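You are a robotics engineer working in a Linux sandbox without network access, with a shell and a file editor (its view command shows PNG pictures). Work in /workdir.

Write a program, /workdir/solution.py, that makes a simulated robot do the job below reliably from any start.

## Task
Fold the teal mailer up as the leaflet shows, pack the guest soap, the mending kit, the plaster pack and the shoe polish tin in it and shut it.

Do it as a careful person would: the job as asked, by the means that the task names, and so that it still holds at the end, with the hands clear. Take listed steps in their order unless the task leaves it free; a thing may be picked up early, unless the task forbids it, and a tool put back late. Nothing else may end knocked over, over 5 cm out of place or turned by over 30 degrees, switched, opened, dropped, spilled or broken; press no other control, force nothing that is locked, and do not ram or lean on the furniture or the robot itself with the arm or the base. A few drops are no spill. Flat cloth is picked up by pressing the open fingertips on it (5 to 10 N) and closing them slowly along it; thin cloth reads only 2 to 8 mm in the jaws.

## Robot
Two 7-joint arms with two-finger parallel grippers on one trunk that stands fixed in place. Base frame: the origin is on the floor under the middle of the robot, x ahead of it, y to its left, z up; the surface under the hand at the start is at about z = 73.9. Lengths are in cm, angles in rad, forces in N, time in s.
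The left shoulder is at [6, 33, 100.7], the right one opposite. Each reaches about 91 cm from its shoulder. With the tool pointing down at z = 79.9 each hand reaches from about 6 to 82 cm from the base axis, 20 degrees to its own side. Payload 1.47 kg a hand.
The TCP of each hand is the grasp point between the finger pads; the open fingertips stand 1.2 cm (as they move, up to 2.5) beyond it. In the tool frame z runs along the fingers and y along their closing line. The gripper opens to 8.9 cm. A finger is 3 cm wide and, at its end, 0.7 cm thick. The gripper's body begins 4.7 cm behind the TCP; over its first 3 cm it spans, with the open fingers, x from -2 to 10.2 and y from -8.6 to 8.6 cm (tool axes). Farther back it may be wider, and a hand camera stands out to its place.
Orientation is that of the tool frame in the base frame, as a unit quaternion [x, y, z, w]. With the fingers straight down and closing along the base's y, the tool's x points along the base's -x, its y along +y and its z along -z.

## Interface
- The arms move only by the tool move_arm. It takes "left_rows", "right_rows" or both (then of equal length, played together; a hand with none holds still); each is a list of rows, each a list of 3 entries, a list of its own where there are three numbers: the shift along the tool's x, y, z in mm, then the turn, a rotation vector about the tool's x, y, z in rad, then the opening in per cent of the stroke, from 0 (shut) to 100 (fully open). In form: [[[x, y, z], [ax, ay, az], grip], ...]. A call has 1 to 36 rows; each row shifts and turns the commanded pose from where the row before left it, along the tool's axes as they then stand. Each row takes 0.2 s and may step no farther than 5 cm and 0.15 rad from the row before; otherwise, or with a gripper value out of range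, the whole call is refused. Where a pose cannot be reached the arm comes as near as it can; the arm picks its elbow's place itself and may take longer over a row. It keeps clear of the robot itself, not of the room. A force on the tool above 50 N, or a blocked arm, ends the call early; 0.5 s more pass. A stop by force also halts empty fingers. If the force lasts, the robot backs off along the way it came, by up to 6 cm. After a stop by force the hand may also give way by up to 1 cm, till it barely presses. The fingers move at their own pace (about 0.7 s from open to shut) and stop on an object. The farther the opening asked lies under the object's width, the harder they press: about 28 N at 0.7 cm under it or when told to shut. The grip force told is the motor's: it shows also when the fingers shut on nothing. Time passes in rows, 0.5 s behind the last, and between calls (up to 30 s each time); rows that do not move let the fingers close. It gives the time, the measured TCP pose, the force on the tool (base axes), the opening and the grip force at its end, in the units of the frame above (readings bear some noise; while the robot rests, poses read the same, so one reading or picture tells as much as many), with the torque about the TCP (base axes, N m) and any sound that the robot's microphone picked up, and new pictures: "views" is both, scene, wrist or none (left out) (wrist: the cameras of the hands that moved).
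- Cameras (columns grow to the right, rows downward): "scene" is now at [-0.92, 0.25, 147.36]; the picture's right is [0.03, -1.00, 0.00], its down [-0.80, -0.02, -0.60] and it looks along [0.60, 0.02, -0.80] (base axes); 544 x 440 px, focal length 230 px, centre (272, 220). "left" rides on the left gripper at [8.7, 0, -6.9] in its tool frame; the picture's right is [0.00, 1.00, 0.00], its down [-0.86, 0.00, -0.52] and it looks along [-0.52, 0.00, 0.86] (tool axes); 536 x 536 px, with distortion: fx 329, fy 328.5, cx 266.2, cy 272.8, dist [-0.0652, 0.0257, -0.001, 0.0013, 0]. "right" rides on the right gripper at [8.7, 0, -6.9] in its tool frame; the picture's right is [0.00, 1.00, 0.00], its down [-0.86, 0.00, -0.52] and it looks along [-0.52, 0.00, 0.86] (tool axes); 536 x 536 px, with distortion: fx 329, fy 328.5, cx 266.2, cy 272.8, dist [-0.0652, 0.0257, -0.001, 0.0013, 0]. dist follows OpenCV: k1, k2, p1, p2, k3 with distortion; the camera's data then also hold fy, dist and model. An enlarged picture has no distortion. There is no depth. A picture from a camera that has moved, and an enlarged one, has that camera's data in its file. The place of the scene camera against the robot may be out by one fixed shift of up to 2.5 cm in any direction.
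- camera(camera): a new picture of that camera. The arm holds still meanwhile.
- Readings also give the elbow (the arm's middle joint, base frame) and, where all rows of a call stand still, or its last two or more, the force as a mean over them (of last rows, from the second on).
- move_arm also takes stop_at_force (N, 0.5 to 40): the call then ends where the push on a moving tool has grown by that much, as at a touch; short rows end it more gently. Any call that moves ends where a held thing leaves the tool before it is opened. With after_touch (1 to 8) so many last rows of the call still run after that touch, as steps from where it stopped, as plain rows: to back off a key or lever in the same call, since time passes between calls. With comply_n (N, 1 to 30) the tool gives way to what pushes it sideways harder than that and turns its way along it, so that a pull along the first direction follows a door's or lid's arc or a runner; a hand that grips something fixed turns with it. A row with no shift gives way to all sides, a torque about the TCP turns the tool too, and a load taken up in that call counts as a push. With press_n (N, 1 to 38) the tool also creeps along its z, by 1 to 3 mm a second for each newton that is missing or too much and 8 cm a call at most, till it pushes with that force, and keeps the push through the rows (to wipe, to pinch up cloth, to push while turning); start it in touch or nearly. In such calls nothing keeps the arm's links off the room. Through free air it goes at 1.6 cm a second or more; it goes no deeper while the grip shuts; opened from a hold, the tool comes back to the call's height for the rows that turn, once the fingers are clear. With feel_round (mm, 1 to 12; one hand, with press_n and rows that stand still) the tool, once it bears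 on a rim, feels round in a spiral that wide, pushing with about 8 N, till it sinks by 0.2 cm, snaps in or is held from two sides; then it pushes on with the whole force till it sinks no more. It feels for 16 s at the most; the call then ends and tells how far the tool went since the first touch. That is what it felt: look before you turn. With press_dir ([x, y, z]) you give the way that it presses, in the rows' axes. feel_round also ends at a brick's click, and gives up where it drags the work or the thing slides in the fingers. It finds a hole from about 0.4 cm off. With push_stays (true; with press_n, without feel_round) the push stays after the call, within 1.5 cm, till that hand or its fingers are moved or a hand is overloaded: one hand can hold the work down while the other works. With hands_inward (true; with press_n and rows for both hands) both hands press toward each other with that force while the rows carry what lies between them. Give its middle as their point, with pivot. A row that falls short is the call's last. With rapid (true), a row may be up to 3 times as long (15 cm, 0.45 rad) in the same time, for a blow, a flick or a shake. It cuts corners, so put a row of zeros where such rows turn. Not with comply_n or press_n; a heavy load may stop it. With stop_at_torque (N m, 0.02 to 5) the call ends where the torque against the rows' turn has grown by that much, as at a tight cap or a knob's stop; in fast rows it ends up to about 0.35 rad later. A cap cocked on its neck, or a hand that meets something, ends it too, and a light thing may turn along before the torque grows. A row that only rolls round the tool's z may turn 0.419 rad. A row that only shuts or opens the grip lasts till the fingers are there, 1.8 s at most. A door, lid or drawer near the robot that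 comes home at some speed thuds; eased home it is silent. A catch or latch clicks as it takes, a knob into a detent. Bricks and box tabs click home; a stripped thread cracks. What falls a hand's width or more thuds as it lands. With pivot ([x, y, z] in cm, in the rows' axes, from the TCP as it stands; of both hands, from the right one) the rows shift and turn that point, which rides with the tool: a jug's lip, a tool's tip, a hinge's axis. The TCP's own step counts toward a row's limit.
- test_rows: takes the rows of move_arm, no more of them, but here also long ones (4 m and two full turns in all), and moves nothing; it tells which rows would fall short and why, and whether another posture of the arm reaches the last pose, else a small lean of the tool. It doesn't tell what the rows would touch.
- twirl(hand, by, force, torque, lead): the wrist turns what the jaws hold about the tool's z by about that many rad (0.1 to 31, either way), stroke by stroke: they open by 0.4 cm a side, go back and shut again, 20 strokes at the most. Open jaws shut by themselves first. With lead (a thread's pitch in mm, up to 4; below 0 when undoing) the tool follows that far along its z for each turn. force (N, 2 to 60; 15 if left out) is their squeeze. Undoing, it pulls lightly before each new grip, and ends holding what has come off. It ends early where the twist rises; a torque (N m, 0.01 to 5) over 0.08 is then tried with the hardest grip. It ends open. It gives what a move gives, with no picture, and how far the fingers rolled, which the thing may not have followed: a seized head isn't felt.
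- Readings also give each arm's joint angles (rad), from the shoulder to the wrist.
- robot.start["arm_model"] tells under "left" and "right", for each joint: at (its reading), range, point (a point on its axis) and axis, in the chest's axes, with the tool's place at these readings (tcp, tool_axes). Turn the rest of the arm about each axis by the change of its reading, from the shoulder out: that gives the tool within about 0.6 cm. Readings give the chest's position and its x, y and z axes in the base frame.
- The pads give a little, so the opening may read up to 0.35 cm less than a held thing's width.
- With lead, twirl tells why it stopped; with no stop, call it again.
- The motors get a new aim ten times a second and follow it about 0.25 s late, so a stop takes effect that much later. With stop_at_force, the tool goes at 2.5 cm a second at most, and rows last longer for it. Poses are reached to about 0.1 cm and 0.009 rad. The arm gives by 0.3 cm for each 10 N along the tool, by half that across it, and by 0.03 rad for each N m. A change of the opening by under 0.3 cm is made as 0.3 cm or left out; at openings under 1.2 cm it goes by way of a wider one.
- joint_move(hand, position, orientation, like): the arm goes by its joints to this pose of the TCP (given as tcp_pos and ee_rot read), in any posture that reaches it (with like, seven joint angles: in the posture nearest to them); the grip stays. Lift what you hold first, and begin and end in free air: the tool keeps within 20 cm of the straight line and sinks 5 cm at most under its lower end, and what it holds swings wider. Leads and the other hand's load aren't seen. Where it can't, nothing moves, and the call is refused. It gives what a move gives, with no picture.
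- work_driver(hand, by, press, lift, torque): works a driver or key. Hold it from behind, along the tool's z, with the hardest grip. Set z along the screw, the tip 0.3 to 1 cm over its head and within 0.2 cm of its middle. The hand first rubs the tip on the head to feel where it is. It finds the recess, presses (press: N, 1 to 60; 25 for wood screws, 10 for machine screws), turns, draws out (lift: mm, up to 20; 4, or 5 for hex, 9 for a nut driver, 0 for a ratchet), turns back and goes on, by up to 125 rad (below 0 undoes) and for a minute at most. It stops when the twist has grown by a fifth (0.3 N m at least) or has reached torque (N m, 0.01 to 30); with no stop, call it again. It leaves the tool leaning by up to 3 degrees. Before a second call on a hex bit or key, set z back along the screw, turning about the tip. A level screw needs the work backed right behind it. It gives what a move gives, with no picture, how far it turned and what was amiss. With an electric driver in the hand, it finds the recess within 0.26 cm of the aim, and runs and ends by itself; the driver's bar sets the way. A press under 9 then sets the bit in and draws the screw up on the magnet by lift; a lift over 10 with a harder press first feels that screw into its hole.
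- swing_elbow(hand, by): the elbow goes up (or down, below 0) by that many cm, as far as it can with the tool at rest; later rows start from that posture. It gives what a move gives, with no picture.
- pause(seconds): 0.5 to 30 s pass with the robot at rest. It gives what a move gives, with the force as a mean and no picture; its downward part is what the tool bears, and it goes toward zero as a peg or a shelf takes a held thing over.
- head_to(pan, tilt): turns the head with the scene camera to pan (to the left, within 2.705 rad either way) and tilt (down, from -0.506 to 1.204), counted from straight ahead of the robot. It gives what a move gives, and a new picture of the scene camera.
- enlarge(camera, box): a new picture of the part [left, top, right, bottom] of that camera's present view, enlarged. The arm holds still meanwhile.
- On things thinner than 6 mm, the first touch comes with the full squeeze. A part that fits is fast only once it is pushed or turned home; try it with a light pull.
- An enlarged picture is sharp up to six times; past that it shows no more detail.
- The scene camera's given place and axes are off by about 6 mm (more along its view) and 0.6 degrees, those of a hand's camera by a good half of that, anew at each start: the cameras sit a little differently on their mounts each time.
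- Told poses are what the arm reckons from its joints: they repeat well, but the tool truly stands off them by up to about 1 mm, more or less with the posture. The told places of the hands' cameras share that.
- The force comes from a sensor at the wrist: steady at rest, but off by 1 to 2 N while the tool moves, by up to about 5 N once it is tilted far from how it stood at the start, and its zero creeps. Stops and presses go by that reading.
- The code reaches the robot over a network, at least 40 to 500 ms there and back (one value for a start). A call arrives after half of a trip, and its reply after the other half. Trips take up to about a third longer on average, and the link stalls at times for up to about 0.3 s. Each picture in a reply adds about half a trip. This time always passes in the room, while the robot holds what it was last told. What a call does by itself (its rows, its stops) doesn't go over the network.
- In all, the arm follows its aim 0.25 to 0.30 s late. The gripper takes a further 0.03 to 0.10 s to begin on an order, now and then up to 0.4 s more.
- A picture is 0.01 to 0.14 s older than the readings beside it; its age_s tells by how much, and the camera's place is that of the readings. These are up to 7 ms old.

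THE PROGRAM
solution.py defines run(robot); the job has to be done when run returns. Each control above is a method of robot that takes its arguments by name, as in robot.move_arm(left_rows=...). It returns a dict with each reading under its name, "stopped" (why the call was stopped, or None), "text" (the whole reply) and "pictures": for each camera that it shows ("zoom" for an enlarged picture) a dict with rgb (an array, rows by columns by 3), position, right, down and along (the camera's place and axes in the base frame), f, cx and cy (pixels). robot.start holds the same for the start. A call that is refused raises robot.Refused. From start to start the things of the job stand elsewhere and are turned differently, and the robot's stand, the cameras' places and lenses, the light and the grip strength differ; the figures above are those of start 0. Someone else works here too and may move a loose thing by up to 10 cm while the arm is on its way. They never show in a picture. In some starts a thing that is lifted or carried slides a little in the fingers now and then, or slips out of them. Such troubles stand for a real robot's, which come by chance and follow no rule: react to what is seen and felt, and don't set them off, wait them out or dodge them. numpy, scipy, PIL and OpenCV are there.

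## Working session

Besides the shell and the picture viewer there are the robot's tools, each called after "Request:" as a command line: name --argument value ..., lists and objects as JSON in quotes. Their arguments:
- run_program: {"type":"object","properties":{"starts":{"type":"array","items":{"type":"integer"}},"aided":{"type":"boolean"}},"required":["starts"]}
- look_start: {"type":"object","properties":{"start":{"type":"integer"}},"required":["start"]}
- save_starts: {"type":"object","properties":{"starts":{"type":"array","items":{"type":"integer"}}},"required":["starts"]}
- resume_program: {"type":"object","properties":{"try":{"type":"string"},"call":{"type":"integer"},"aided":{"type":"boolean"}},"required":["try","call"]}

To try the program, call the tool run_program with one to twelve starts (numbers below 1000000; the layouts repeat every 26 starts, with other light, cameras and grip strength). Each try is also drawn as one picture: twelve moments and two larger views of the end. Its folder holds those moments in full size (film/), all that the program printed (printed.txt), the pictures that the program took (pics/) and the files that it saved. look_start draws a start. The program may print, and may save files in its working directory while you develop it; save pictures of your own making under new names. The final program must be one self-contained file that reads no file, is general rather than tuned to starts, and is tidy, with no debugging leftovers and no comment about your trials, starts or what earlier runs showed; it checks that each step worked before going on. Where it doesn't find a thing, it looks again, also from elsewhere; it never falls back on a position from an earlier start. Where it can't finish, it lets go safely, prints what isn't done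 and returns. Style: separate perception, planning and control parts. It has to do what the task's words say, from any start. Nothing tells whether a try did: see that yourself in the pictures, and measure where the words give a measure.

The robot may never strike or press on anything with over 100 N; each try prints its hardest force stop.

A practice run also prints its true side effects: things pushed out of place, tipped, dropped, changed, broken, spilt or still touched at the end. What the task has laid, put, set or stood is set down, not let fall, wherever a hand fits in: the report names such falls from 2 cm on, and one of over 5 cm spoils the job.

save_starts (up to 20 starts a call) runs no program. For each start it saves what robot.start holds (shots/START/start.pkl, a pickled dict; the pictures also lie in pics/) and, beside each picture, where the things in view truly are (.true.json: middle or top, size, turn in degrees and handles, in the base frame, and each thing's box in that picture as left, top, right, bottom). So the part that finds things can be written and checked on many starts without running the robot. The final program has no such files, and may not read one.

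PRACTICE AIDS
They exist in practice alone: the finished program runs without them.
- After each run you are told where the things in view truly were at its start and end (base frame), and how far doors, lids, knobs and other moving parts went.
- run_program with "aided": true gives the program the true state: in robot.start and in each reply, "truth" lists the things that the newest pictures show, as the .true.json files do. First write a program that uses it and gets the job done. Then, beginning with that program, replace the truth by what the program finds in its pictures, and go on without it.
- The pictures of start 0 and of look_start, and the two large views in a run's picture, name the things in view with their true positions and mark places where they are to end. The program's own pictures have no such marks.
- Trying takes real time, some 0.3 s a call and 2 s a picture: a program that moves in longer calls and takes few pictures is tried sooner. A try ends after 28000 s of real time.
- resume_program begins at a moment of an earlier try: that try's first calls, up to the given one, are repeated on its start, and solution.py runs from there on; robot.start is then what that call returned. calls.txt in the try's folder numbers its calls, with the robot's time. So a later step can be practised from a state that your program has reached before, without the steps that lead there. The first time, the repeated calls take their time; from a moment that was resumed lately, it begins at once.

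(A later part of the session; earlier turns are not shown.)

```bash
cd /workdir && cat src/20_perception.py src/25_table.py
```

```text
# ======================================================================================================
# Perception: what the pictures show
# ======================================================================================================


@dataclass(frozen=True)
class View:
    """A picture without distortion, its camera (axes: right, down, along) and where the hands stood."""
    camera: str
    rgb: np.ndarray
    position: np.ndarray
    axes: np.ndarray
    focal: np.ndarray
    centre: np.ndarray
    hands: dict

    @staticmethod
    def of(camera, picture, hands):
        focal, centre = vec(picture["f"], picture.get("fy", picture["f"])), vec(picture["cx"], picture["cy"]) - 0.5
        rgb = np.ascontiguousarray(picture["rgb"], np.uint8)
        if picture.get("dist") is not None:
            matrix = np.array([[focal[0], 0, centre[0]], [0, focal[1], centre[1]], [0, 0, 1]])
            rgb = cv2.undistort(rgb, matrix, vec(*picture["dist"]))
        axes = np.array([picture[name] for name in ("right", "down", "along")], float)
        return View(camera, rgb, vec(*picture["position"]), axes, focal, centre, hands)

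    def corrected(self, error):
        """With the camera shifted and turned (cm and degrees, in its own axes) to where it truly sits."""
        return replace(self, position=self.position + error[:3] @ self.axes, axes=turn(error[3:], -1.0) @ self.axes)

    def project(self, points):
        seen = (np.asarray(points) - self.position) @ self.axes.T
        return seen[..., :2] / np.maximum(seen[..., 2:], 0.5) * self.focal + self.centre

    def scale(self, point):
        """Pixels to the cm at this point."""
        return self.focal[0] / max((point - self.position) @ self.axes[2], 5.0)

    def hidden(self):
        """The pixels that the hands cover."""
        hulls = [hull for hand, pose in self.hands.items() for hull in hand_hulls(pose)[HAND[hand] == self.camera:]
                 if np.mean((hull - self.position) @ self.axes[2]) > 0 or HAND[hand] == self.camera]
        return fill(self.rgb.shape, [cv2.convexHull(self.project(hull).astype(np.float32)) for hull in hulls])

    def sample(self, image, points):
        pixels = self.project(points)
        return ndimage.map_coordinates(image, [pixels[..., 1], pixels[..., 0]], order=1, mode="nearest")


@dataclass(frozen=True)
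class Plan:
    """A square grid on a level plane; rows run along x and columns along y."""
    middle: np.ndarray
    half: float
    cell: float

    def points(self):
        ticks = np.arange(-self.half, self.half + 1e-6, self.cell)
        return self.middle + np.stack(np.broadcast_arrays(ticks[:, None], ticks[None, :], 0.0), axis=-1)

    def picture(self, view):
        pixels = view.project(self.points()).astype(np.float32)
        smooth = cv2.GaussianBlur(view.rgb, (0, 0), max(0.5, 0.4 * self.cell * view.scale(self.middle)))
        return cv2.remap(smooth, pixels, None, cv2.INTER_LINEAR)

    def share(self, view, mask):
        return cv2.remap(mask.astype(np.float32), view.project(self.points()).astype(np.float32), None, cv2.INTER_LINEAR)

    def cover(self, polygons):
        size = int(round(2 * self.half / self.cell)) + 1
        return fill((size, size), [(np.asarray(p) - self.middle + self.half)[:, 1::-1] / self.cell for p in polygons])


def fill(shape, polygons):
    mask = np.zeros(shape[:2], np.uint8)
    for polygon in polygons:
        cv2.fillPoly(mask, [np.round(polygon * 16).astype(np.int32)], 1, shift=4)
    return mask > 0


def depth_in(mask):
    return cv2.distanceTransform(mask.astype(np.uint8), cv2.DIST_L2, cv2.DIST_MASK_PRECISE)


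def rim_distance(mask):
    """Pixels from the mask's rim, below zero inside it."""
    return cv2.GaussianBlur(np.where(mask, 0.5 - depth_in(mask), np.minimum(depth_in(~mask), 999) - 0.5), (0, 0), 0.8)


def without_gaps(mask, radius):
    return depth_in(depth_in(~mask) <= radius) > radius


def teal_in(rgb):
    red, green, blue = np.moveaxis(cv2.GaussianBlur(rgb.astype(np.float32), (0, 0), 0.7), -1, 0)
    return (np.minimum(green, blue) - red) / (np.minimum(green, blue) + red + 24) > 0.13


class Outline:
    """Compares the rim of the teal in one view with that of a supposed mailer."""

    def __init__(self, view, mailer):
        self.scale = view.scale(mailer.site.origin)
        self.teal = without_gaps(teal_in(view.rgb), 0.3 * self.scale)
        self.distance = rim_distance(self.teal) / self.scale
        self.open = depth_in(np.pad(~view.hidden()[1:-1, 1:-1], 1))
        self.rim = {}

    def trace(self, view, mailer):
        """Picks the points of the panels that lie on the silhouette's rim."""
        silhouette = fill(view.rgb.shape, [view.project(face) for face in mailer.faces(view.position)])
        depth = depth_in(without_gaps(silhouette, 0.4 * self.scale))
        for name, (rot, shift) in mailer.frames().items():
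            points = np.insert(RIMS[name][0], 2, CARD * ((view.position - shift) @ rot[:, 2] > 0), axis=1)
            placed = points @ rot.T + shift
            self.rim[name] = points[(view.sample(self.open, placed) > 5) & (view.sample(depth, placed) < 1.9)]

    def gaps(self, view, mailer):
        points = [self.rim[name] @ rot.T + shift for name, (rot, shift) in mailer.frames().items()]
        return view.sample(self.distance, np.vstack(points))

    def match(self, view, mailer):
        """The share of the supposed rim that the picture bears out."""
        self.trace(view, mailer)
        gaps = np.abs(self.gaps(view, mailer))
        return np.sum(gaps < 0.15 + 1.5 / self.scale) / max(len(gaps), 80)


def spot_mailer(view, folds, level):
    """A first idea of where the mailer is, from trying its shape at every place and turn."""
    plan = Plan(vec(55, 0, level), 80, 1.0)
    teal = teal_in(plan.picture(view)).astype(np.float32)
    best = (-np.inf, None)
    for yaw in range(-180, 180, 6):
        faces = Mailer(Site(plan.middle, yaw), folds).faces(view.position)
        rays = [face - view.position for face in faces]
        shadow = replace(plan, half=45).cover([view.position + ray * (level - view.position[2]) / ray[:, 2:]
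                                               for ray in rays])
        pattern = (2.0 * shadow - (depth_in(~shadow) < 4)).astype(np.float32)
        score = cv2.filter2D(teal, -1, pattern, borderType=cv2.BORDER_CONSTANT) - 0.4 * shadow.sum()
        if score.max() > best[0]:
            best = score.max(), Site(plan.points()[np.unravel_index(score.argmax(), score.shape)], yaw)
    return Mailer(best[1], folds)


def tempered(gaps, slack):
    """Gaps for a least-squares fit, in which those well over the slack count for little."""
    return np.sign(gaps) * slack * np.sqrt(np.log1p((gaps / slack) ** 2))


def settle(misfits, start):
    return start + least_squares(lambda x: misfits(start + x), np.zeros(len(start)), ftol=1e-4, max_nfev=30).x


def fit_mailer(views, guess, creases=()):
    """Fits place, turn and the named creases to the views; also gives how well the best of them then matches."""
    outlines = [(Outline(view, guess), view) for view in views]

    def build(values):
        angles = {name: guess.folds.get(name, 0) + change * 8 for name, change in zip(creases, values[3:])}
        return guess.moved(values[0], values[1], values[2] * 4).refolded(angles)

    def misfits(values, slack):
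        gaps = [outline.gaps(view, build(values)) for outline, view in outlines]
        return np.r_[tempered(np.concatenate(gaps), slack), 0.1 * values[3:]]

    values = np.zeros(3 + len(creases))
    for slack in (1.5, 0.5, 0.2, 0.1):
        for outline, view in outlines:
            outline.trace(view, build(values))
        values = settle(partial(misfits, slack=slack), values)
    return build(values), max(outline.match(view, build(values)) for outline, view in outlines)


CAMERA_PLAY = {"scene": (1.5, 0.6), "left": (0.3, 0.35), "right": (0.3, 0.35)}


def calibrate(views, guess):
    """How each camera sits on its mount, such that all views agree on one flat blank; also that blank."""
    outlines = [Outline(view, guess) for view in views]
    play = np.repeat(list(CAMERA_PLAY.values()), 3, axis=1)

    def build(values):
        errors = dict(zip(CAMERA_PLAY, values[3:21].reshape(3, 6) * play))
        return errors, guess.moved(*values[:3]), [view.corrected(errors[view.camera]) for view in views]

    def misfits(values, slack):
        _, blank, corrected = build(values)
        gaps = [outline.gaps(view, blank) - 0.1 * blur for outline, view, blur in zip(outlines, corrected, values[21:])]
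        return np.r_[tempered(np.concatenate(gaps), slack), 0.2 * values[3:]]

    values = np.zeros(21 + len(views))
    for slack in (2.0, 0.6, 0.2, 0.1):
        _, blank, corrected = build(values)
        for outline, view in zip(outlines, corrected):
            outline.trace(view, blank)
        values = settle(partial(misfits, slack=slack), values)
    return build(values)[:2]


def tones_in(rgb):
    """How pink, yellow and light each pixel is. Red that is burnt out hides some of the pink."""
    red, green, blue = np.moveaxis(np.log(cv2.GaussianBlur(rgb.astype(np.float32), (0, 0), 0.7) + 12), -1, 0)
    burnt = (rgb[..., 0] > 247) * np.clip(2 * (blue - green), 0, 0.1)
    return np.dstack([red + blue - 2 * green + burnt, green - blue, green])


def wood_tone(views, around):
    """The tone that one camera gives to the table round a point."""
    ring = [around + turn(UP, angle)[:, 0] * 30 for angle in range(0, 360, 20)]
    tones = np.vstack([tones_in(view.rgb)[fill(view.rgb.shape, [view.project(ring)]) & ~teal_in(view.rgb)
                                          & ~view.hidden()] for view in views])
    return np.median(tones[tones[:, 1] >= np.percentile(tones[:, 1], 35)], axis=0)


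def coloured(view, wood, colour):
    low, high = np.transpose(colour)
    tones = tones_in(view.rgb) - wood[view.camera]
    return np.all((tones > low) & (tones < high), axis=-1) & ~teal_in(view.rgb) & ~view.hidden()


class Edges:
    """How sharply the colour changes across lines in a view."""

    def __init__(self, view, blur):
        image = cv2.GaussianBlur(np.log(view.rgb.astype(np.float32) + 25), (0, 0), blur)
        across, down = (cv2.Sobel(image, -1, *way, scale=blur / 3.2) for way in ((1, 0), (0, 1)))
        self.view = view
        self.tensor = [np.sum(part, axis=-1) for part in (across * across, across * down, down * down)]

    def strength(self, points, tangents):
        line = self.view.project(points + 0.1 * tangents) - self.view.project(points)
        x, y = np.moveaxis(line / (np.linalg.norm(line, axis=-1, keepdims=True) + 1e-9), -1, 0)
        xx, xy, yy = (self.view.sample(part, points) for part in self.tensor)
        return np.sqrt(np.maximum(xx * y * y - 2 * xy * x * y + yy * x * x, 0))


def flap_angle(view, mailer, flap):
    """How far a flap is folded, from the cut edges that it turns to the camera."""
    edges = Edges(view, max(0.8, 0.15 * view.scale(mailer.site.origin)))
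    panel, (rim, outward) = PANELS[flap], RIMS[flap]
    free = np.abs((rim - panel.crease) @ panel.axis[::-1]) > 1.0
    sharpness = {}
    for angle in range(-30, 136, 3):
        rot, shift = mailer.refolded({flap: angle}).frames()[flap]
        points, normals = np.insert(rim, 2, CARD / 2, axis=1) @ rot.T + shift, outward @ rot[:, :2].T
        weights = free * np.maximum(normals @ unit(view.position - points[0]), 0)
        sharpness[angle] = np.sqrt(edges.strength(points, np.cross(rot[:, 2], normals))) @ weights / (weights.sum() + 1)
    DBG.append(sharpness)
    return max(sharpness, key=sharpness.get)


def patches(view, own, ground, around, radius):
    """The middles of the best few patches of a good's size that are ringed by ground, best first."""
    plan = Plan(around, radius + 6, 0.4)
    reach = np.linalg.norm(Plan(np.zeros(3), 6, plan.cell).points(), axis=-1)
    core, ring = ((part / part.sum()).astype(np.float32) for part in (reach < 2.3, (reach > 4.2) & (reach < 6)))
    points = plan.points()
    score = (cv2.filter2D(plan.share(view, own), -1, core - 2 * ring) * (apart(points, around) < radius)
             * cv2.filter2D(plan.share(view, ground), -1, ring) ** 2)
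    while score.max() > 0.25:
        best = points[np.unravel_index(score.argmax(), score.shape)]
        score[apart(points, best) < 4] = 0
        yield best


def find_good(view, wood, good, around, radius, alone=True):
    """The place of a good that lies within the radius of a point, on open ground if alone; else None."""
    own = np.zeros(view.rgb.shape[:2], bool)
    ground = coloured(view, wood, WOOD) | teal_in(view.rgb) | (not alone)
    shapes = (good, False), (good, True), (PLASTERS if good.round else TIN, False)
    for colour in good.colours:
        own |= coloured(view, wood, colour)
        for middle in patches(view, own, ground, around + UP * 1.4, radius):
            fits = [fit_good(view, shape, Place(vec(*middle[:2], around[2]), 0.0, standing=standing)) for shape, standing in shapes]
            overlaps = [overlap(view, own, shape, place) for (shape, _), (place, _) in zip(shapes, fits)]
            best = np.argmax([sharpness for _, sharpness in fits] * vec(*overlaps) * (1.0, 0.93, 0.88))
            DBG.append((good.name[:2], best, [round(s / fits[0][1], 2) for _, s in fits[1:]], overlaps))
            if best < 2 and overlaps[best] > 0.42:
                return fits[best][0]
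    return None
DBG = []


def overlap(view, own, good, place):
    """How well the good's supposed silhouette and the pixels of its colour round there agree, from 0 to 1."""
    corners = view.project(np.vstack(good.rims(place)[0])).astype(np.float32)
    supposed = fill(own.shape, [cv2.convexHull(corners)])
    nearby = (depth_in(~supposed) < 2.0 * view.scale(place.origin)) & ~view.hidden()
    return np.sum(supposed & own) / max(np.sum((supposed | own) & nearby), 1)


def fit_good(view, good, place):
    """The place near this one at which the good's edges lie best on edges in the picture, and how sharp those are."""
    to_eye = unit(view.position - place.origin)
    for step, turns in ((0.2, np.arange(-90, 90, 6.0)), (0.05, np.arange(-6, 6.1, 1.0))):
        edges = Edges(view, max(0.8, 0.7 * step * view.scale(place.origin)))
        shifts = Plan(np.zeros(3), 6 * step, step).points().reshape(-1, 1, 3)
        tried = []
        for yaw in place.yaw + (turns[:1] if good.round and not place.standing else turns):
            rims, outward = good.rims(replace(place, yaw=yaw))
            far, near = sorted(rims, key=lambda rim: rim[0] @ to_eye)
            side_seen = 0.5 * np.clip(4 * outward @ to_eye, 0, 1)
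            score = sum(np.sqrt(edges.strength(rim + shifts, np.cross(near - far, outward))) @ weights
                        for rim, weights in ((near, 1 - side_seen), (far, side_seen))) / len(near)
            tried.append((score.max(), replace(place, origin=place.origin + shifts[score.argmax(), 0], yaw=yaw)))
        sharpness, place = max(tried, key=lambda entry: entry[0])
    return place, sharpness


def bare_table(views, wood, plan):
    return np.any([plan.share(view, coloured(view, wood, WOOD)) > 0.5 for view in views], axis=0)


def front_edge(views, wood, around):
    """A frame on the table's front edge with u across the table, from views that look down on the top."""
    plan = Plan(around, 60, 0.25)
    bare = bare_table(views, wood, plan)
    beyond = ~bare & ~np.any([plan.share(view, teal_in(view.rgb)) > 0.5 for view in views], axis=0)
    masks = depth_in(bare) > 3, depth_in(beyond) > 3
    inward, sideways = np.meshgrid(np.arange(-48, 4, plan.cell), np.arange(-34, 35, 1.0), indexing="ij")
    best = (0.0, None)
    for yaw in range(-70, 71):
        cells = (turn(UP, yaw)[:2, :2] @ [inward.ravel(), sideways.ravel()] + plan.half) / plan.cell
        on, off = (ndimage.map_coordinates(mask, cells, order=0).reshape(inward.shape).mean(axis=1) for mask in masks)
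        score = ndimage.gaussian_filter1d(on - off, 6, order=1) * (np.roll(off, 8) > 0.1) * (np.roll(on, -8) > 0.1)
        if score.max() > best[0]:
            best = score.max(), Site(Site(around, yaw).point(inward[score.argmax(), 0], 0, 0), yaw)
    return best[1]


@dataclass(frozen=True)
class Room:
    """For each cell of a plan, how far it is from the table's rim and from what stands on the table."""
    plan: Plan
    clearance: np.ndarray


def map_room(views, wood, blank, places):
    """The room on the table where the blank lies; the blank and the goods at these places count as room."""
    plan = Plan(blank.site.point(4, 0, 0), 80, 0.5)
    movable = [apart(plan.points(), place.origin) < 6 for place in places] + [plan.cover(blank.faces())]
    top = without_gaps(bare_table(views, wood, plan) | np.any(movable, axis=0), 2)
    pieces = ndimage.label(depth_in(top) > 8)[0]
    return Room(plan, depth_in(top) * plan.cell * (pieces == pieces[len(top) // 2, len(top) // 2]))
```

```bash
cd /workdir && cat src/30_planning.py
```

```text
# ======================================================================================================
# Planning: where the mailer, the goods and the hands are to go
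# ======================================================================================================

FULL_STRETCH = 62.5


def rest_pose(hand, bench=None):
    """Out of the way and out of the scene camera's sight of the work."""
    bearing = 14 * hand + (0.6 * bench.yaw if bench else 0)
    return Pose(SHOULDER[hand] + turn(UP, bearing) @ vec(46, 0, -5), attitude(0, 0, bearing - 50 * hand))


def easy_posture(hand, pose):
    """Rough joint angles (rad) for an upright tool, with the elbow a little out and no joint near its stop."""
    bearing = bearing_of(pose.tip - SHOULDER[hand])
    roll = lean_and_heading(pose, hand)[2] - bearing
    return [np.radians(-hand * bearing) - 1.3, 0.35, 1.5, 1.95, -0.35, 1.2, np.radians(hand * roll) + 0.3]


def overlook(point, hand, roll):
    """The hand high over a point, or as near as it gets, and rolled so far from the line of its arm."""
    out = (point - SHOULDER[hand]) * (1, 1, 0)
    rot = attitude(0, 0, bearing_of(out) + roll)
    short = np.linalg.norm(out) - np.clip(np.linalg.norm(out), 32, 60)
    return Pose(point - unit(out) * short + rot[:, 0] * 4 + UP * 27, rot)


def work_bench(edge):
    """Where the mailer is folded: square in front of the robot if the table allows it."""
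    ahead = np.clip(14 - edge.local(np.zeros(3))[0] / np.cos(np.radians(edge.yaw)), 49, 52)
    sites = [((reach - ahead) ** 2 + (0.3 * bearing) ** 2,
              Site(turn(UP, bearing) @ vec(reach, 0, edge.origin[2]), 1.4 * bearing))
             for reach in range(46, 61) for bearing in range(-40, 41)]
    on_table = [entry for entry in sites if min(edge.local(entry[1].point(-5.4, v, 0))[0] for v in (-9.6, 9.6)) > 1.5]
    return min(on_table or sites, key=lambda entry: entry[0])[1]


def brink(edge, bench):
    """Where the flat blank lies with its front wall over the table's edge, so that a finger gets under it."""
    return Site(edge.point(7.0, edge.local(bench.origin)[1], 0), edge.yaw)


# ---- Sliding the flat blank: a shut fingertip stands in each of two opposite notches of its outline ----

def _notch_pairs():
    for side in (LEFT, RIGHT):
        by_front_ear = (-5.55, -14.05 * side), (-1, 0), (0, -side)
        for opposite in (((5.55, 14.05 * side), (1, 0), (0, side)), ((21.25, 8.4 * side), (0.95, 0.32 * side), (0, side))):
            yield {LEFT: by_front_ear, RIGHT: opposite}
            yield {LEFT: opposite, RIGHT: by_front_ear}


def in_notch(site, notch, hand, play=0.15):
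    corner, normals = site.point(*notch[0], 0), np.array([site.direction(*normal, 0) for normal in notch[1:]])
    out = (corner - SHOULDER[hand])[:2]
    rot = attitude(*-unit(out) * np.clip((np.linalg.norm(out) - 61) * 1.6, 0, 11), bearing_of(out) + 90 * hand)
    fingertip = SHUT_TIP[:4] @ rot.T
    off = np.linalg.solve(normals[:, :2], play - np.min(fingertip @ normals.T, axis=0))
    return Pose(corner + vec(*off, -0.08 - fingertip[:, 2].min()), rot)


def _slide(site, goal, edge, notches):
    """The places through which the fingertips in these notches can take the blank toward the goal."""
    swing, start, end = wrap(goal.yaw - site.yaw), site.point(4, 0, 0), goal.point(4, 0, 0)
    overhang = min(-10, edge.local(np.vstack(Mailer(site, {}).faces()))[:, 0].min())
    course = []
    for part in np.linspace(0, 1, int(max(abs(swing) / 4, apart(start, end) / 1.5)) + 2):
        yaw = site.yaw + swing * part
        place = Site(Site(start + (end - start) * part, yaw).point(-4, 0, 0), yaw)
        tips = [in_notch(place, notches[hand], hand).tip for hand in HAND]
        inward = max(0, -0.8 - edge.local(tips)[:, 0].min(),
                     overhang - edge.local(np.vstack(Mailer(place, {}).faces()))[:, 0].min())
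        place = Site(place.origin + edge.direction(inward, 0, 0), yaw)
        in_reach = all(25 < stretch(in_notch(place, notches[hand], hand), hand) < FULL_STRETCH + 1 for hand in HAND)
        if not in_reach or abs(bearing_of(tips[0] - tips[1]) - 90) > 62 or (inward > 0.01 and not course):
            break
        course.append(place)
    return course


def next_slide(site, goal, edge):
    """The pair of notches that takes the blank farthest, with its course."""
    slides = [(notches, _slide(site, goal, edge, notches)) for notches in _notch_pairs()]
    return max(slides, key=lambda slide: (len(slide[1]), -sum(notch[0][0] for notch in slide[0].values())))


def lies_at(site, goal):
    u, v, _ = goal.local(site.origin)
    return abs(u) < 1.0 and abs(v) < 3.5 and abs(wrap(site.yaw - goal.yaw)) < 5


def ground_needed(site, edge, bench):
    """Outlines of what the blank and the fingers pass over, from here to the edge and on to the bench."""
    goal, places = brink(edge, bench), [site]
    for _ in range(4):
        if not lies_at(places[-1], goal):
            places += next_slide(places[-1], goal, edge)[1]
    by_notches = _both_halves([(-9, 17.5), (9, 17.5), (9, 12), (25, 12)])
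    by_flaps = _both_halves([(-12, 15), (-5, 28), (4, 28), (16, 16)])
    outlines = [face for place in places + [goal] for face in Mailer(place, {}).faces()]
    outlines += [[place.point(u, v, 0) for u, v in by_notches] for place in places[1:]]
    return outlines + [[bench.point(u, v, 0) for u, v in by_flaps]]


# ---- The goods ----

def distances_to(outlines, plan):
    return depth_in(~plan.cover(outlines)) * plan.cell


def in_the_way(place, outlines):
    distances = distances_to(outlines, Plan(place.origin, 8, 0.5))
    return distances[16, 16] < 6.0


def spare_place(room, edge, outlines, others, hand, near):
    """The nearest roomy spot within easy reach of the hand that is clear of these outlines and other goods."""
    points = room.plan.points()
    reach = apart(points, SHOULDER[hand])
    slack = np.min([room.clearance - 6.5, edge.local(points)[..., 0] - 6, distances_to(outlines, room.plan) - 8,
                    reach - 31, 61 - reach, *(apart(points, other.origin) - 11.5 for other in others)], axis=0)
    cost = apart(points, near) + 30 * np.maximum(-slack, 0)
    best = np.unravel_index(cost.argmin(), cost.shape)
    return points[best] if slack[best] > -2.5 else None


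@dataclass(frozen=True)
class Grip:
    """Open jaws astride a good, the hand they belong to and the width that they will close on."""
    hand: int
    pose: Pose
    span: float


def _grip(site, hand, span, lean):
    """The jaws close along the site's v and lean toward its u, where the camera is."""
    rise = max(0.8, 0.35 + 1.5 * abs(np.sin(np.radians(lean))))
    return Grip(hand, site.pose((-0.015 * lean, 0, rise), (lean, 0, 0), min(span + 2.4, 8.8)), span)


def _fits(grip, others):
    roll = grip.hand * (lean_and_heading(grip.pose, grip.hand)[2] - bearing_of(grip.pose.tip - SHOULDER[grip.hand]))
    fingers = grip.pose.tip + np.array([(x, side * (grip.pose.width / 2 + y), 0) for side in (1, -1)
                                        for x in (-1.5, 0, 1.5) for y in (0, 1.3)]) @ grip.pose.rot.T
    clear = all(cv2.pointPolygonTest(np.float32(good.outline(0.4)), tuple(point[:2]), False) < 0
                for good, place in others.items() for point in place.local(fingers))
    return clear and -160 < roll < 140 and 22 < stretch(grip.pose, grip.hand) < FULL_STRETCH


def _ways_round(good, place, crosswise):
    """Frames under the good along whose v the jaws may close, with the width there."""
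    if good.round:
        return [(Site(place.origin, yaw), good.length) for yaw in range(0, 360, 15)]
    return [(Site(place.origin, place.yaw + yaw), good.length if yaw % 180 else good.breadth)
            for yaw in ((90, 270, 0, 180) if crosswise else (90, 270))]


def nearer_hand(point):
    return min(HAND, key=lambda hand: apart(point, SHOULDER[hand]))


def moving_grip(good, place, others):
    """The most upright grip that reaches the good, or None."""
    hand = nearer_hand(place.origin)
    out = bearing_of(place.origin - SHOULDER[hand])
    ways = sorted(_ways_round(good, place, True), key=lambda way: abs(wrap(way[0].yaw - out)))
    grips = (_grip(site, hand, span, -lean) for lean in range(0, 56, 5) for site, span in ways)
    return next((grip for grip in grips if _fits(grip, others)), None)


# For each row of goods in the mailer: its u, and how far the hand leans away from the lid to reach it.
ROWS = {"back": (2.6, 20), "front": (-1.9, 6)}


def packing_grip(good, place, others, slot):
    """A grip on the good's ends from which it can be set down in the slot, or None."""
    hand = nearer_hand(place.origin)
    grips = [_grip(site, hand, span, ROWS[slot[1]][1]) for site, span in _ways_round(good, place, False)]
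    return min((grip for grip in grips if _fits(grip, others)), default=None,
               key=lambda grip: hand * lean_and_heading(grip.pose, hand)[2])


def free_slot(place, taken):
    hand = nearer_hand(place.origin)
    return next(slot for slot in product((hand, -hand), ROWS) if slot not in taken)


def slot_site(site, good, slot):
    """The goods lie two by two, lengthwise across the mailer, with room for a finger between them."""
    side, row = slot
    return Site(site.point(ROWS[row][0], side * (7.1 - good.length / 2), CARD), site.yaw + 180)


def slot_pose(site, good, slot, hand):
    """The good stands on its inner bottom edge, tipped a little, so that the hand clears the side wall."""
    side, row = slot
    level = _grip(slot_site(site, good, slot), hand, good.length, ROWS[row][1]).pose
    return level.turned(site.point(0, side * (7.1 - good.length), CARD), site.direction(side, 0, 0), 11)
```

```bash
cd /workdir && cat src/35_folding.py src/40_control.py
```

```text
# ---- Folding: the poses are given for a hand on its own side of the mailer ----

def front_grip(mailer, hand):
    return mailer.site.on(hand).pinching("front", (-8.4, 6), mailer.folds, 176, -1)


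def wing_grip(mailer, hand):
    return mailer.site.on(hand).pinching(("wing", hand), (17.6, 10.4), mailer.folds, 88, -1)


def tuck_grip(mailer, hand):
    return mailer.site.on(hand).pinching("tuck", (24.7, 3.0), mailer.folds, 68, 1)


def ears_grip(mailer, hand, height=2.4):
    """Both ears of a side at once: drawing them down pulls the front and back walls upright."""
    return mailer.site.on(hand).pose((-0.15, 9.24, height), (-7, 0, -180))


def side_grip(mailer, hand):
    return over_side_wall(mailer.site, hand, 9.27, 3.0)


def over_side_wall(site, hand, v, height, width=0.0):
    return site.on(hand).pose((-0.8, v, height), (-4, 0, -180), width)


def floor_hold(site, hand):
    return site.on(hand).against("floor", (3.1, 1.5), {}, (0, 30, 0), gap=0.2, inside=True)


def front_push(site, hand, angle):
    aim = np.interp(angle, (60, 130), (-42, -36)), -3, 0
    return site.on(hand).against("front", (-10.5, 2.6), {"front": angle}, aim)


def held_up(bench, hand, angle):
    """The blank as it goes from leaning on its tuck to lying on the bench, while its back wall folds."""
    along_, down = np.clip((angle / 95, (angle - 15) / 80), 0, 1)
    folds = {"front": np.interp(angle, (0, 60), (68, 78)), "floor": np.interp(angle, (0, 70), (-38, 0)),
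             "back": angle, "lid": min(0, 100 - angle), ("wing", hand): np.interp(angle, (0, 40, 110), (22, 0, -8))}
    return Mailer(Site(bench.point(-6 * (1 - along_), 0, 20.2 * (1 - down)), bench.yaw), folds)


# For each flap that a fingertip sweeps in: the spot, the hand's heading, and its leans at three angles.
SWEEPS = {"back ear": ((7.6, 13.2), -82, ((-15, -8, 50), (55, -15, 50), (165, -22, 40))),
          "front ear": ((-8.0, 13.2), -82, ((-25, -8, 42), (90, 0, 42), (165, 12, 36))),
          "wing": ((16.6, 12.7), 90, ((-15, 0, 58), (60, -10, 60), (175, -28, 56)))}


def sweep_push(mailer, hand, flap, angle, gap=0.0):
    (u, v), heading, leans = SWEEPS[flap]
    angles, lean_u, lean_v = np.transpose(leans)
    folds = {**mailer.folds, (flap, hand): angle}
    if flap == "back ear":
        folds["back"] += np.interp(angle, (0, 40, 90, 165), (0, 12, 10, 8))
    aim = np.interp(angle, angles, lean_u), np.interp(angle, angles, lean_v), heading
    poses = [mailer.site.on(hand).against((flap, hand), (u + np.sign(u) * rise, v), folds, aim, gap)
             for rise in np.linspace(0, 2.2, 12)]
    return next((pose for pose in poses if pose.lowest > mailer.site.origin[2] + 0.5), poses[-1])


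def side_folds(hand, outer, roll):
    return {("outer", hand): outer, ("top", hand): roll / 2, ("inner", hand): roll / 2}


def side_push(mailer, hand, outer, roll=6.0):
    aim = -4, np.interp(outer + roll, (30, 96), (38, 25)), np.interp(outer, (25, 60), (-158, -180))
    return mailer.site.on(hand).against(("inner", hand), (-0.8, 20.4), side_folds(hand, outer, roll), aim)


def top_push(mailer, hand, angle):
    """Close above the wall's two upper creases, where the lower one has much the longer lever and gives first."""
    folds = {("outer", hand): 90, ("top", hand): angle, ("inner", hand): 5}
    aim = -4, np.interp(angle, (0, 55), (27, 12)), -180
    return mailer.site.on(hand).against(("inner", hand), (-0.8, np.interp(angle, (30, 55), (17.8, 18.4))), folds, aim)


def under_side(site, hand):
    return site.on(hand).pose((-0.8, 21.2, 1.0), (-4, 38, -158))


ROLLS = ((72, 10, 3.5, 2.6), (85, 10, 6, 2.9), (100, 10, 6, 2.8), (115, 8, 4.5, 2.5), (130, 5, 3.1, 2.4), (145, 2, 2.5, 2.6))


def side_roll(mailer, hand, roll, lean, width, lever):
    """One finger rolls the inner wall over, `lever` cm from its crease, while the jaws come astride the wall."""
    site = mailer.site.on(hand)
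    rot, shift = mailer.refolded(side_folds(hand, 90, roll)).frames()["inner", hand]
    tool = site.rot((-4, lean, -180))
    outward = tool[:, 1] * np.sign(tool[:, 1] @ site.direction(0, 1, 0))
    spot = rot @ vec(-0.8, hand * (16.35 + lever), 0) + shift
    return Pose(spot + outward * (width / 2 + 0.65 * (roll < 90 - lean)), tool, width)


def back_stop(mailer, hand):
    return mailer.site.on(hand).against("back", (8.2, 4.5), mailer.folds, (22, 58, 0), gap=-0.1)


def _on_lid(lid, tuck, panel, u):
    """A point on the outside of the lid or tuck and the normal there, in the mailer's frame."""
    rot, shift = panel_frames({"back": 90, "lid": lid, "tuck": tuck})[panel]
    return rot @ vec(u, 0, 0) + shift, -rot[:, 2]


def _astride(site, hand, front, rear):
    span = rear - front
    aim = -np.degrees(np.arctan2(span[2], span[0])), 0, 90
    return site.on(hand).pose((front + rear) / 2 + (0, -3.0, 0), aim, np.linalg.norm(span))


def lid_push(site, hand, lid, tuck, lever=3.9):
    """One finger bends the tuck in, `lever` cm from its crease, and the other comes to bear on the lid."""
    spot, normal = _on_lid(lid, tuck, "tuck", 21.96 + lever)
    if lid >= 40:
        return _astride(site, hand, spot, _on_lid(lid, tuck, "lid", 16.5)[0])
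    lean = turn((0, 1, 0), np.interp(lid + tuck, (40, 110), (-20, -2)))
    finger = np.array([(0, 0, 0), (-0.65, 0, 0), (-1.3, 0, 0.85)]) @ lean.T
    pad = spot - finger[np.argmin(finger @ normal)]
    return _astride(site, hand, pad, pad + lean[:, 0] * np.interp(lid, (0, 30), (7.5, 5.8)))


def lid_press(site, hand, lid, u, height):
    """The rear finger presses the lid down while the front one passes outside the front wall."""
    return _astride(site, hand, vec(u, 0, height), _on_lid(lid, 90, "lid", 16.5)[0])

# ======================================================================================================
# Control: moving the hands, taking pictures and the steps of the job
# ======================================================================================================

STROKE = 8.88
FAST, STEADY, SLOW = 4.0, 1.2, 0.5


class Setback(Exception):
    """A step did not go as planned."""


class Arms:
    """Plays lists of poses on one hand or both and keeps track of what was commanded."""

    def __init__(self, robot):
        self.robot = robot
        self.reply = robot.start
        self.pose = {hand: self.measured(hand) for hand in HAND}
        self.heard = ""

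    def measured(self, hand):
        name = HAND[hand]
        rot = Rotation.from_quat(self.reply[name + "_ee_rot"]).as_matrix()
        width = float(np.clip(self.reply[name + "_gripper_width"], 0, STROKE))
        return Pose(vec(*self.reply[name + "_tcp_pos"]) + rot[:, 2] * finger_reach(width), rot, width)

    def force(self, hand):
        return vec(*self.reply[HAND[hand] + "_force"])

    def grips(self, hand, span):
        return self.reply[HAND[hand] + "_grip_force"] > 5 and abs(self.measured(hand).width - span) < 0.6

    def go(self, hand, *poses, pace=FAST, **options):
        return self.together({hand: poses}, pace=pace, **options)

    def together(self, paths, pace=FAST, carrying=False, **options):
        """Goes through the poses at up to `pace` cm a row. True if a touch that was asked for ended it."""
        steps = self._steps(paths, pace)
        while steps:
            rows, wanted = {hand: [] for hand in steps[0]}, dict(self.pose)
            for step in steps[:36]:
                for hand, pose in step.items():
                    rows[hand].append(self._row(self.pose[hand], pose))
                    self.pose[hand] = pose
            self.reply = self.robot.move_arm(**{HAND[hand] + "_rows": rows[hand] for hand in rows}, **options)
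            text = self.reply["text"]
            self.heard += text
            if not self.reply["stopped"] and "out of reach" not in text:
                steps = steps[36:]
                continue
            for hand in HAND:
                self._take_measured(hand)
            if "as much as was asked" in text:
                return True
            row = re.search(r"in row (\d+)", text)
            if "left the tool" not in text or carrying:
                raise Setback("an arm stopped short: " + str(self.reply["stopped"] or "out of reach"))
            # Card that gives way between the jaws reads as a lost grip: go on from where the call ended.
            steps = [{**wanted, **step} for step in steps[min(int(row[1]) if row else 36, len(steps)) - 1:]]
            steps[:1] = self._steps({hand: [pose] for hand, pose in steps[0].items()}, pace)
        return False

    def cramped(self, hand):
        """Whether the shoulder has wound itself up or the elbow has swung in or far out."""
        swing, lift = self.reply[HAND[hand] + "_joint angles"][:2]
        outward = unit(np.cross(UP, self.pose[hand].tip - SHOULDER[hand])) * hand
        return abs(swing) > 2.3 or lift < 0 or not 3 < (self.reply[HAND[hand] + "_elbow"] - SHOULDER[hand]) @ outward < 19

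    def go_by_joints(self, hand, pose):
        self.reply = self.robot.joint_move(hand=HAND[hand], position=pose.tcp.tolist(), like=easy_posture(hand, pose),
                                           orientation=Rotation.from_matrix(pose.rot).as_quat().tolist())
        self._take_measured(hand)

    def press(self, hand, newtons):
        """Bears straight down with this force until the hand is moved again."""
        pose = self.pose[hand]
        rows = {HAND[hand] + "_rows": [self._row(pose, pose)] * 8}
        self.reply = self.robot.move_arm(**rows, press_n=newtons, press_dir=(-pose.rot[2]).tolist(), push_stays=True)
        self._take_measured(hand)

    def ease_off(self, hand):
        """Ends a press, which has left the commanded pose below the true one."""
        self.go(hand, self.pose[hand].shifted(UP * 4.5), pace=STEADY)
        self._take_measured(hand)

    def _take_measured(self, hand):
        now, width = self.measured(hand), self.pose[hand].width
        self.pose[hand] = Pose(now.tcp + now.rot[:, 2] * finger_reach(width), now.rot, width)

    def _steps(self, paths, pace):
        steps, last = [], dict(self.pose)
        for index in range(max(map(len, paths.values()))):
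            goal = {hand: path[min(index, len(path) - 1)] for hand, path in paths.items()}
            aims = {hand: (lean_and_heading(last[hand], hand), lean_and_heading(goal[hand], hand)) for hand in goal}
            count = 1
            for hand, (start, end) in aims.items():
                swing = np.hypot(*(end - start)[:2]) + abs(end[2] - start[2])
                way = np.linalg.norm(goal[hand].tip - last[hand].tip)
                count = max(count, int(np.ceil(max(way / pace, swing / 8.2) - 1e-6)))
            for part in np.arange(1, count + 1) / count:
                steps.append({hand: Pose(last[hand].tip + part * (goal[hand].tip - last[hand].tip),
                                         attitude(*(start + part * (end - start))),
                                         last[hand].width + part * (goal[hand].width - last[hand].width))
                              for hand, (start, end) in aims.items()})
            last.update(goal)
        return steps

    @staticmethod
    def _row(start, end):
        shift = start.rot.T @ (end.tcp - start.tcp) * 10
        twist = Rotation.from_matrix(start.rot.T @ end.rot).as_rotvec()
        return [shift.tolist(), twist.tolist(), float(np.clip(end.width / STROKE * 100, 0, 100))]



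class Eyes:
    """Takes pictures, corrected by what is known of how each camera sits and what tone it gives the wood."""

    def __init__(self, robot, arms):
        self.robot = robot
        self.arms = arms
        self.errors = {camera: np.zeros(6) for camera in CAMERA_PLAY}
        self.wood = {}
        self.whole_scene = None

    def scene(self):
        self.whole_scene = self._view("scene", self.robot.camera(camera="scene")["pictures"]["scene"])
        return self.whole_scene

    def wrist(self, hand):
        return self._view(HAND[hand], self.robot.camera(camera=HAND[hand])["pictures"][HAND[hand]])

    def close_up(self, point, half):
        """The scene enlarged, so that it shows `half` cm above and below the point."""
        size = vec(*self.whole_scene.rgb.shape[1::-1])
        reach = size * min(0.5, half * self.whole_scene.scale(point) / size[1])
        middle = np.clip(self.whole_scene.project(point), reach, size - reach)
        box = np.round(np.r_[middle - reach, middle + reach]).astype(int).tolist()
        return self._view("scene", self.robot.enlarge(camera="scene", box=box)["pictures"]["zoom"])

    def turn_head(self, pan, tilt):
        self.robot.head_to(pan=np.radians(pan), tilt=np.radians(tilt))

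    def _view(self, camera, picture):
        return View.of(camera, picture, {hand: self.arms.measured(hand) for hand in HAND}).corrected(self.errors[camera])
```

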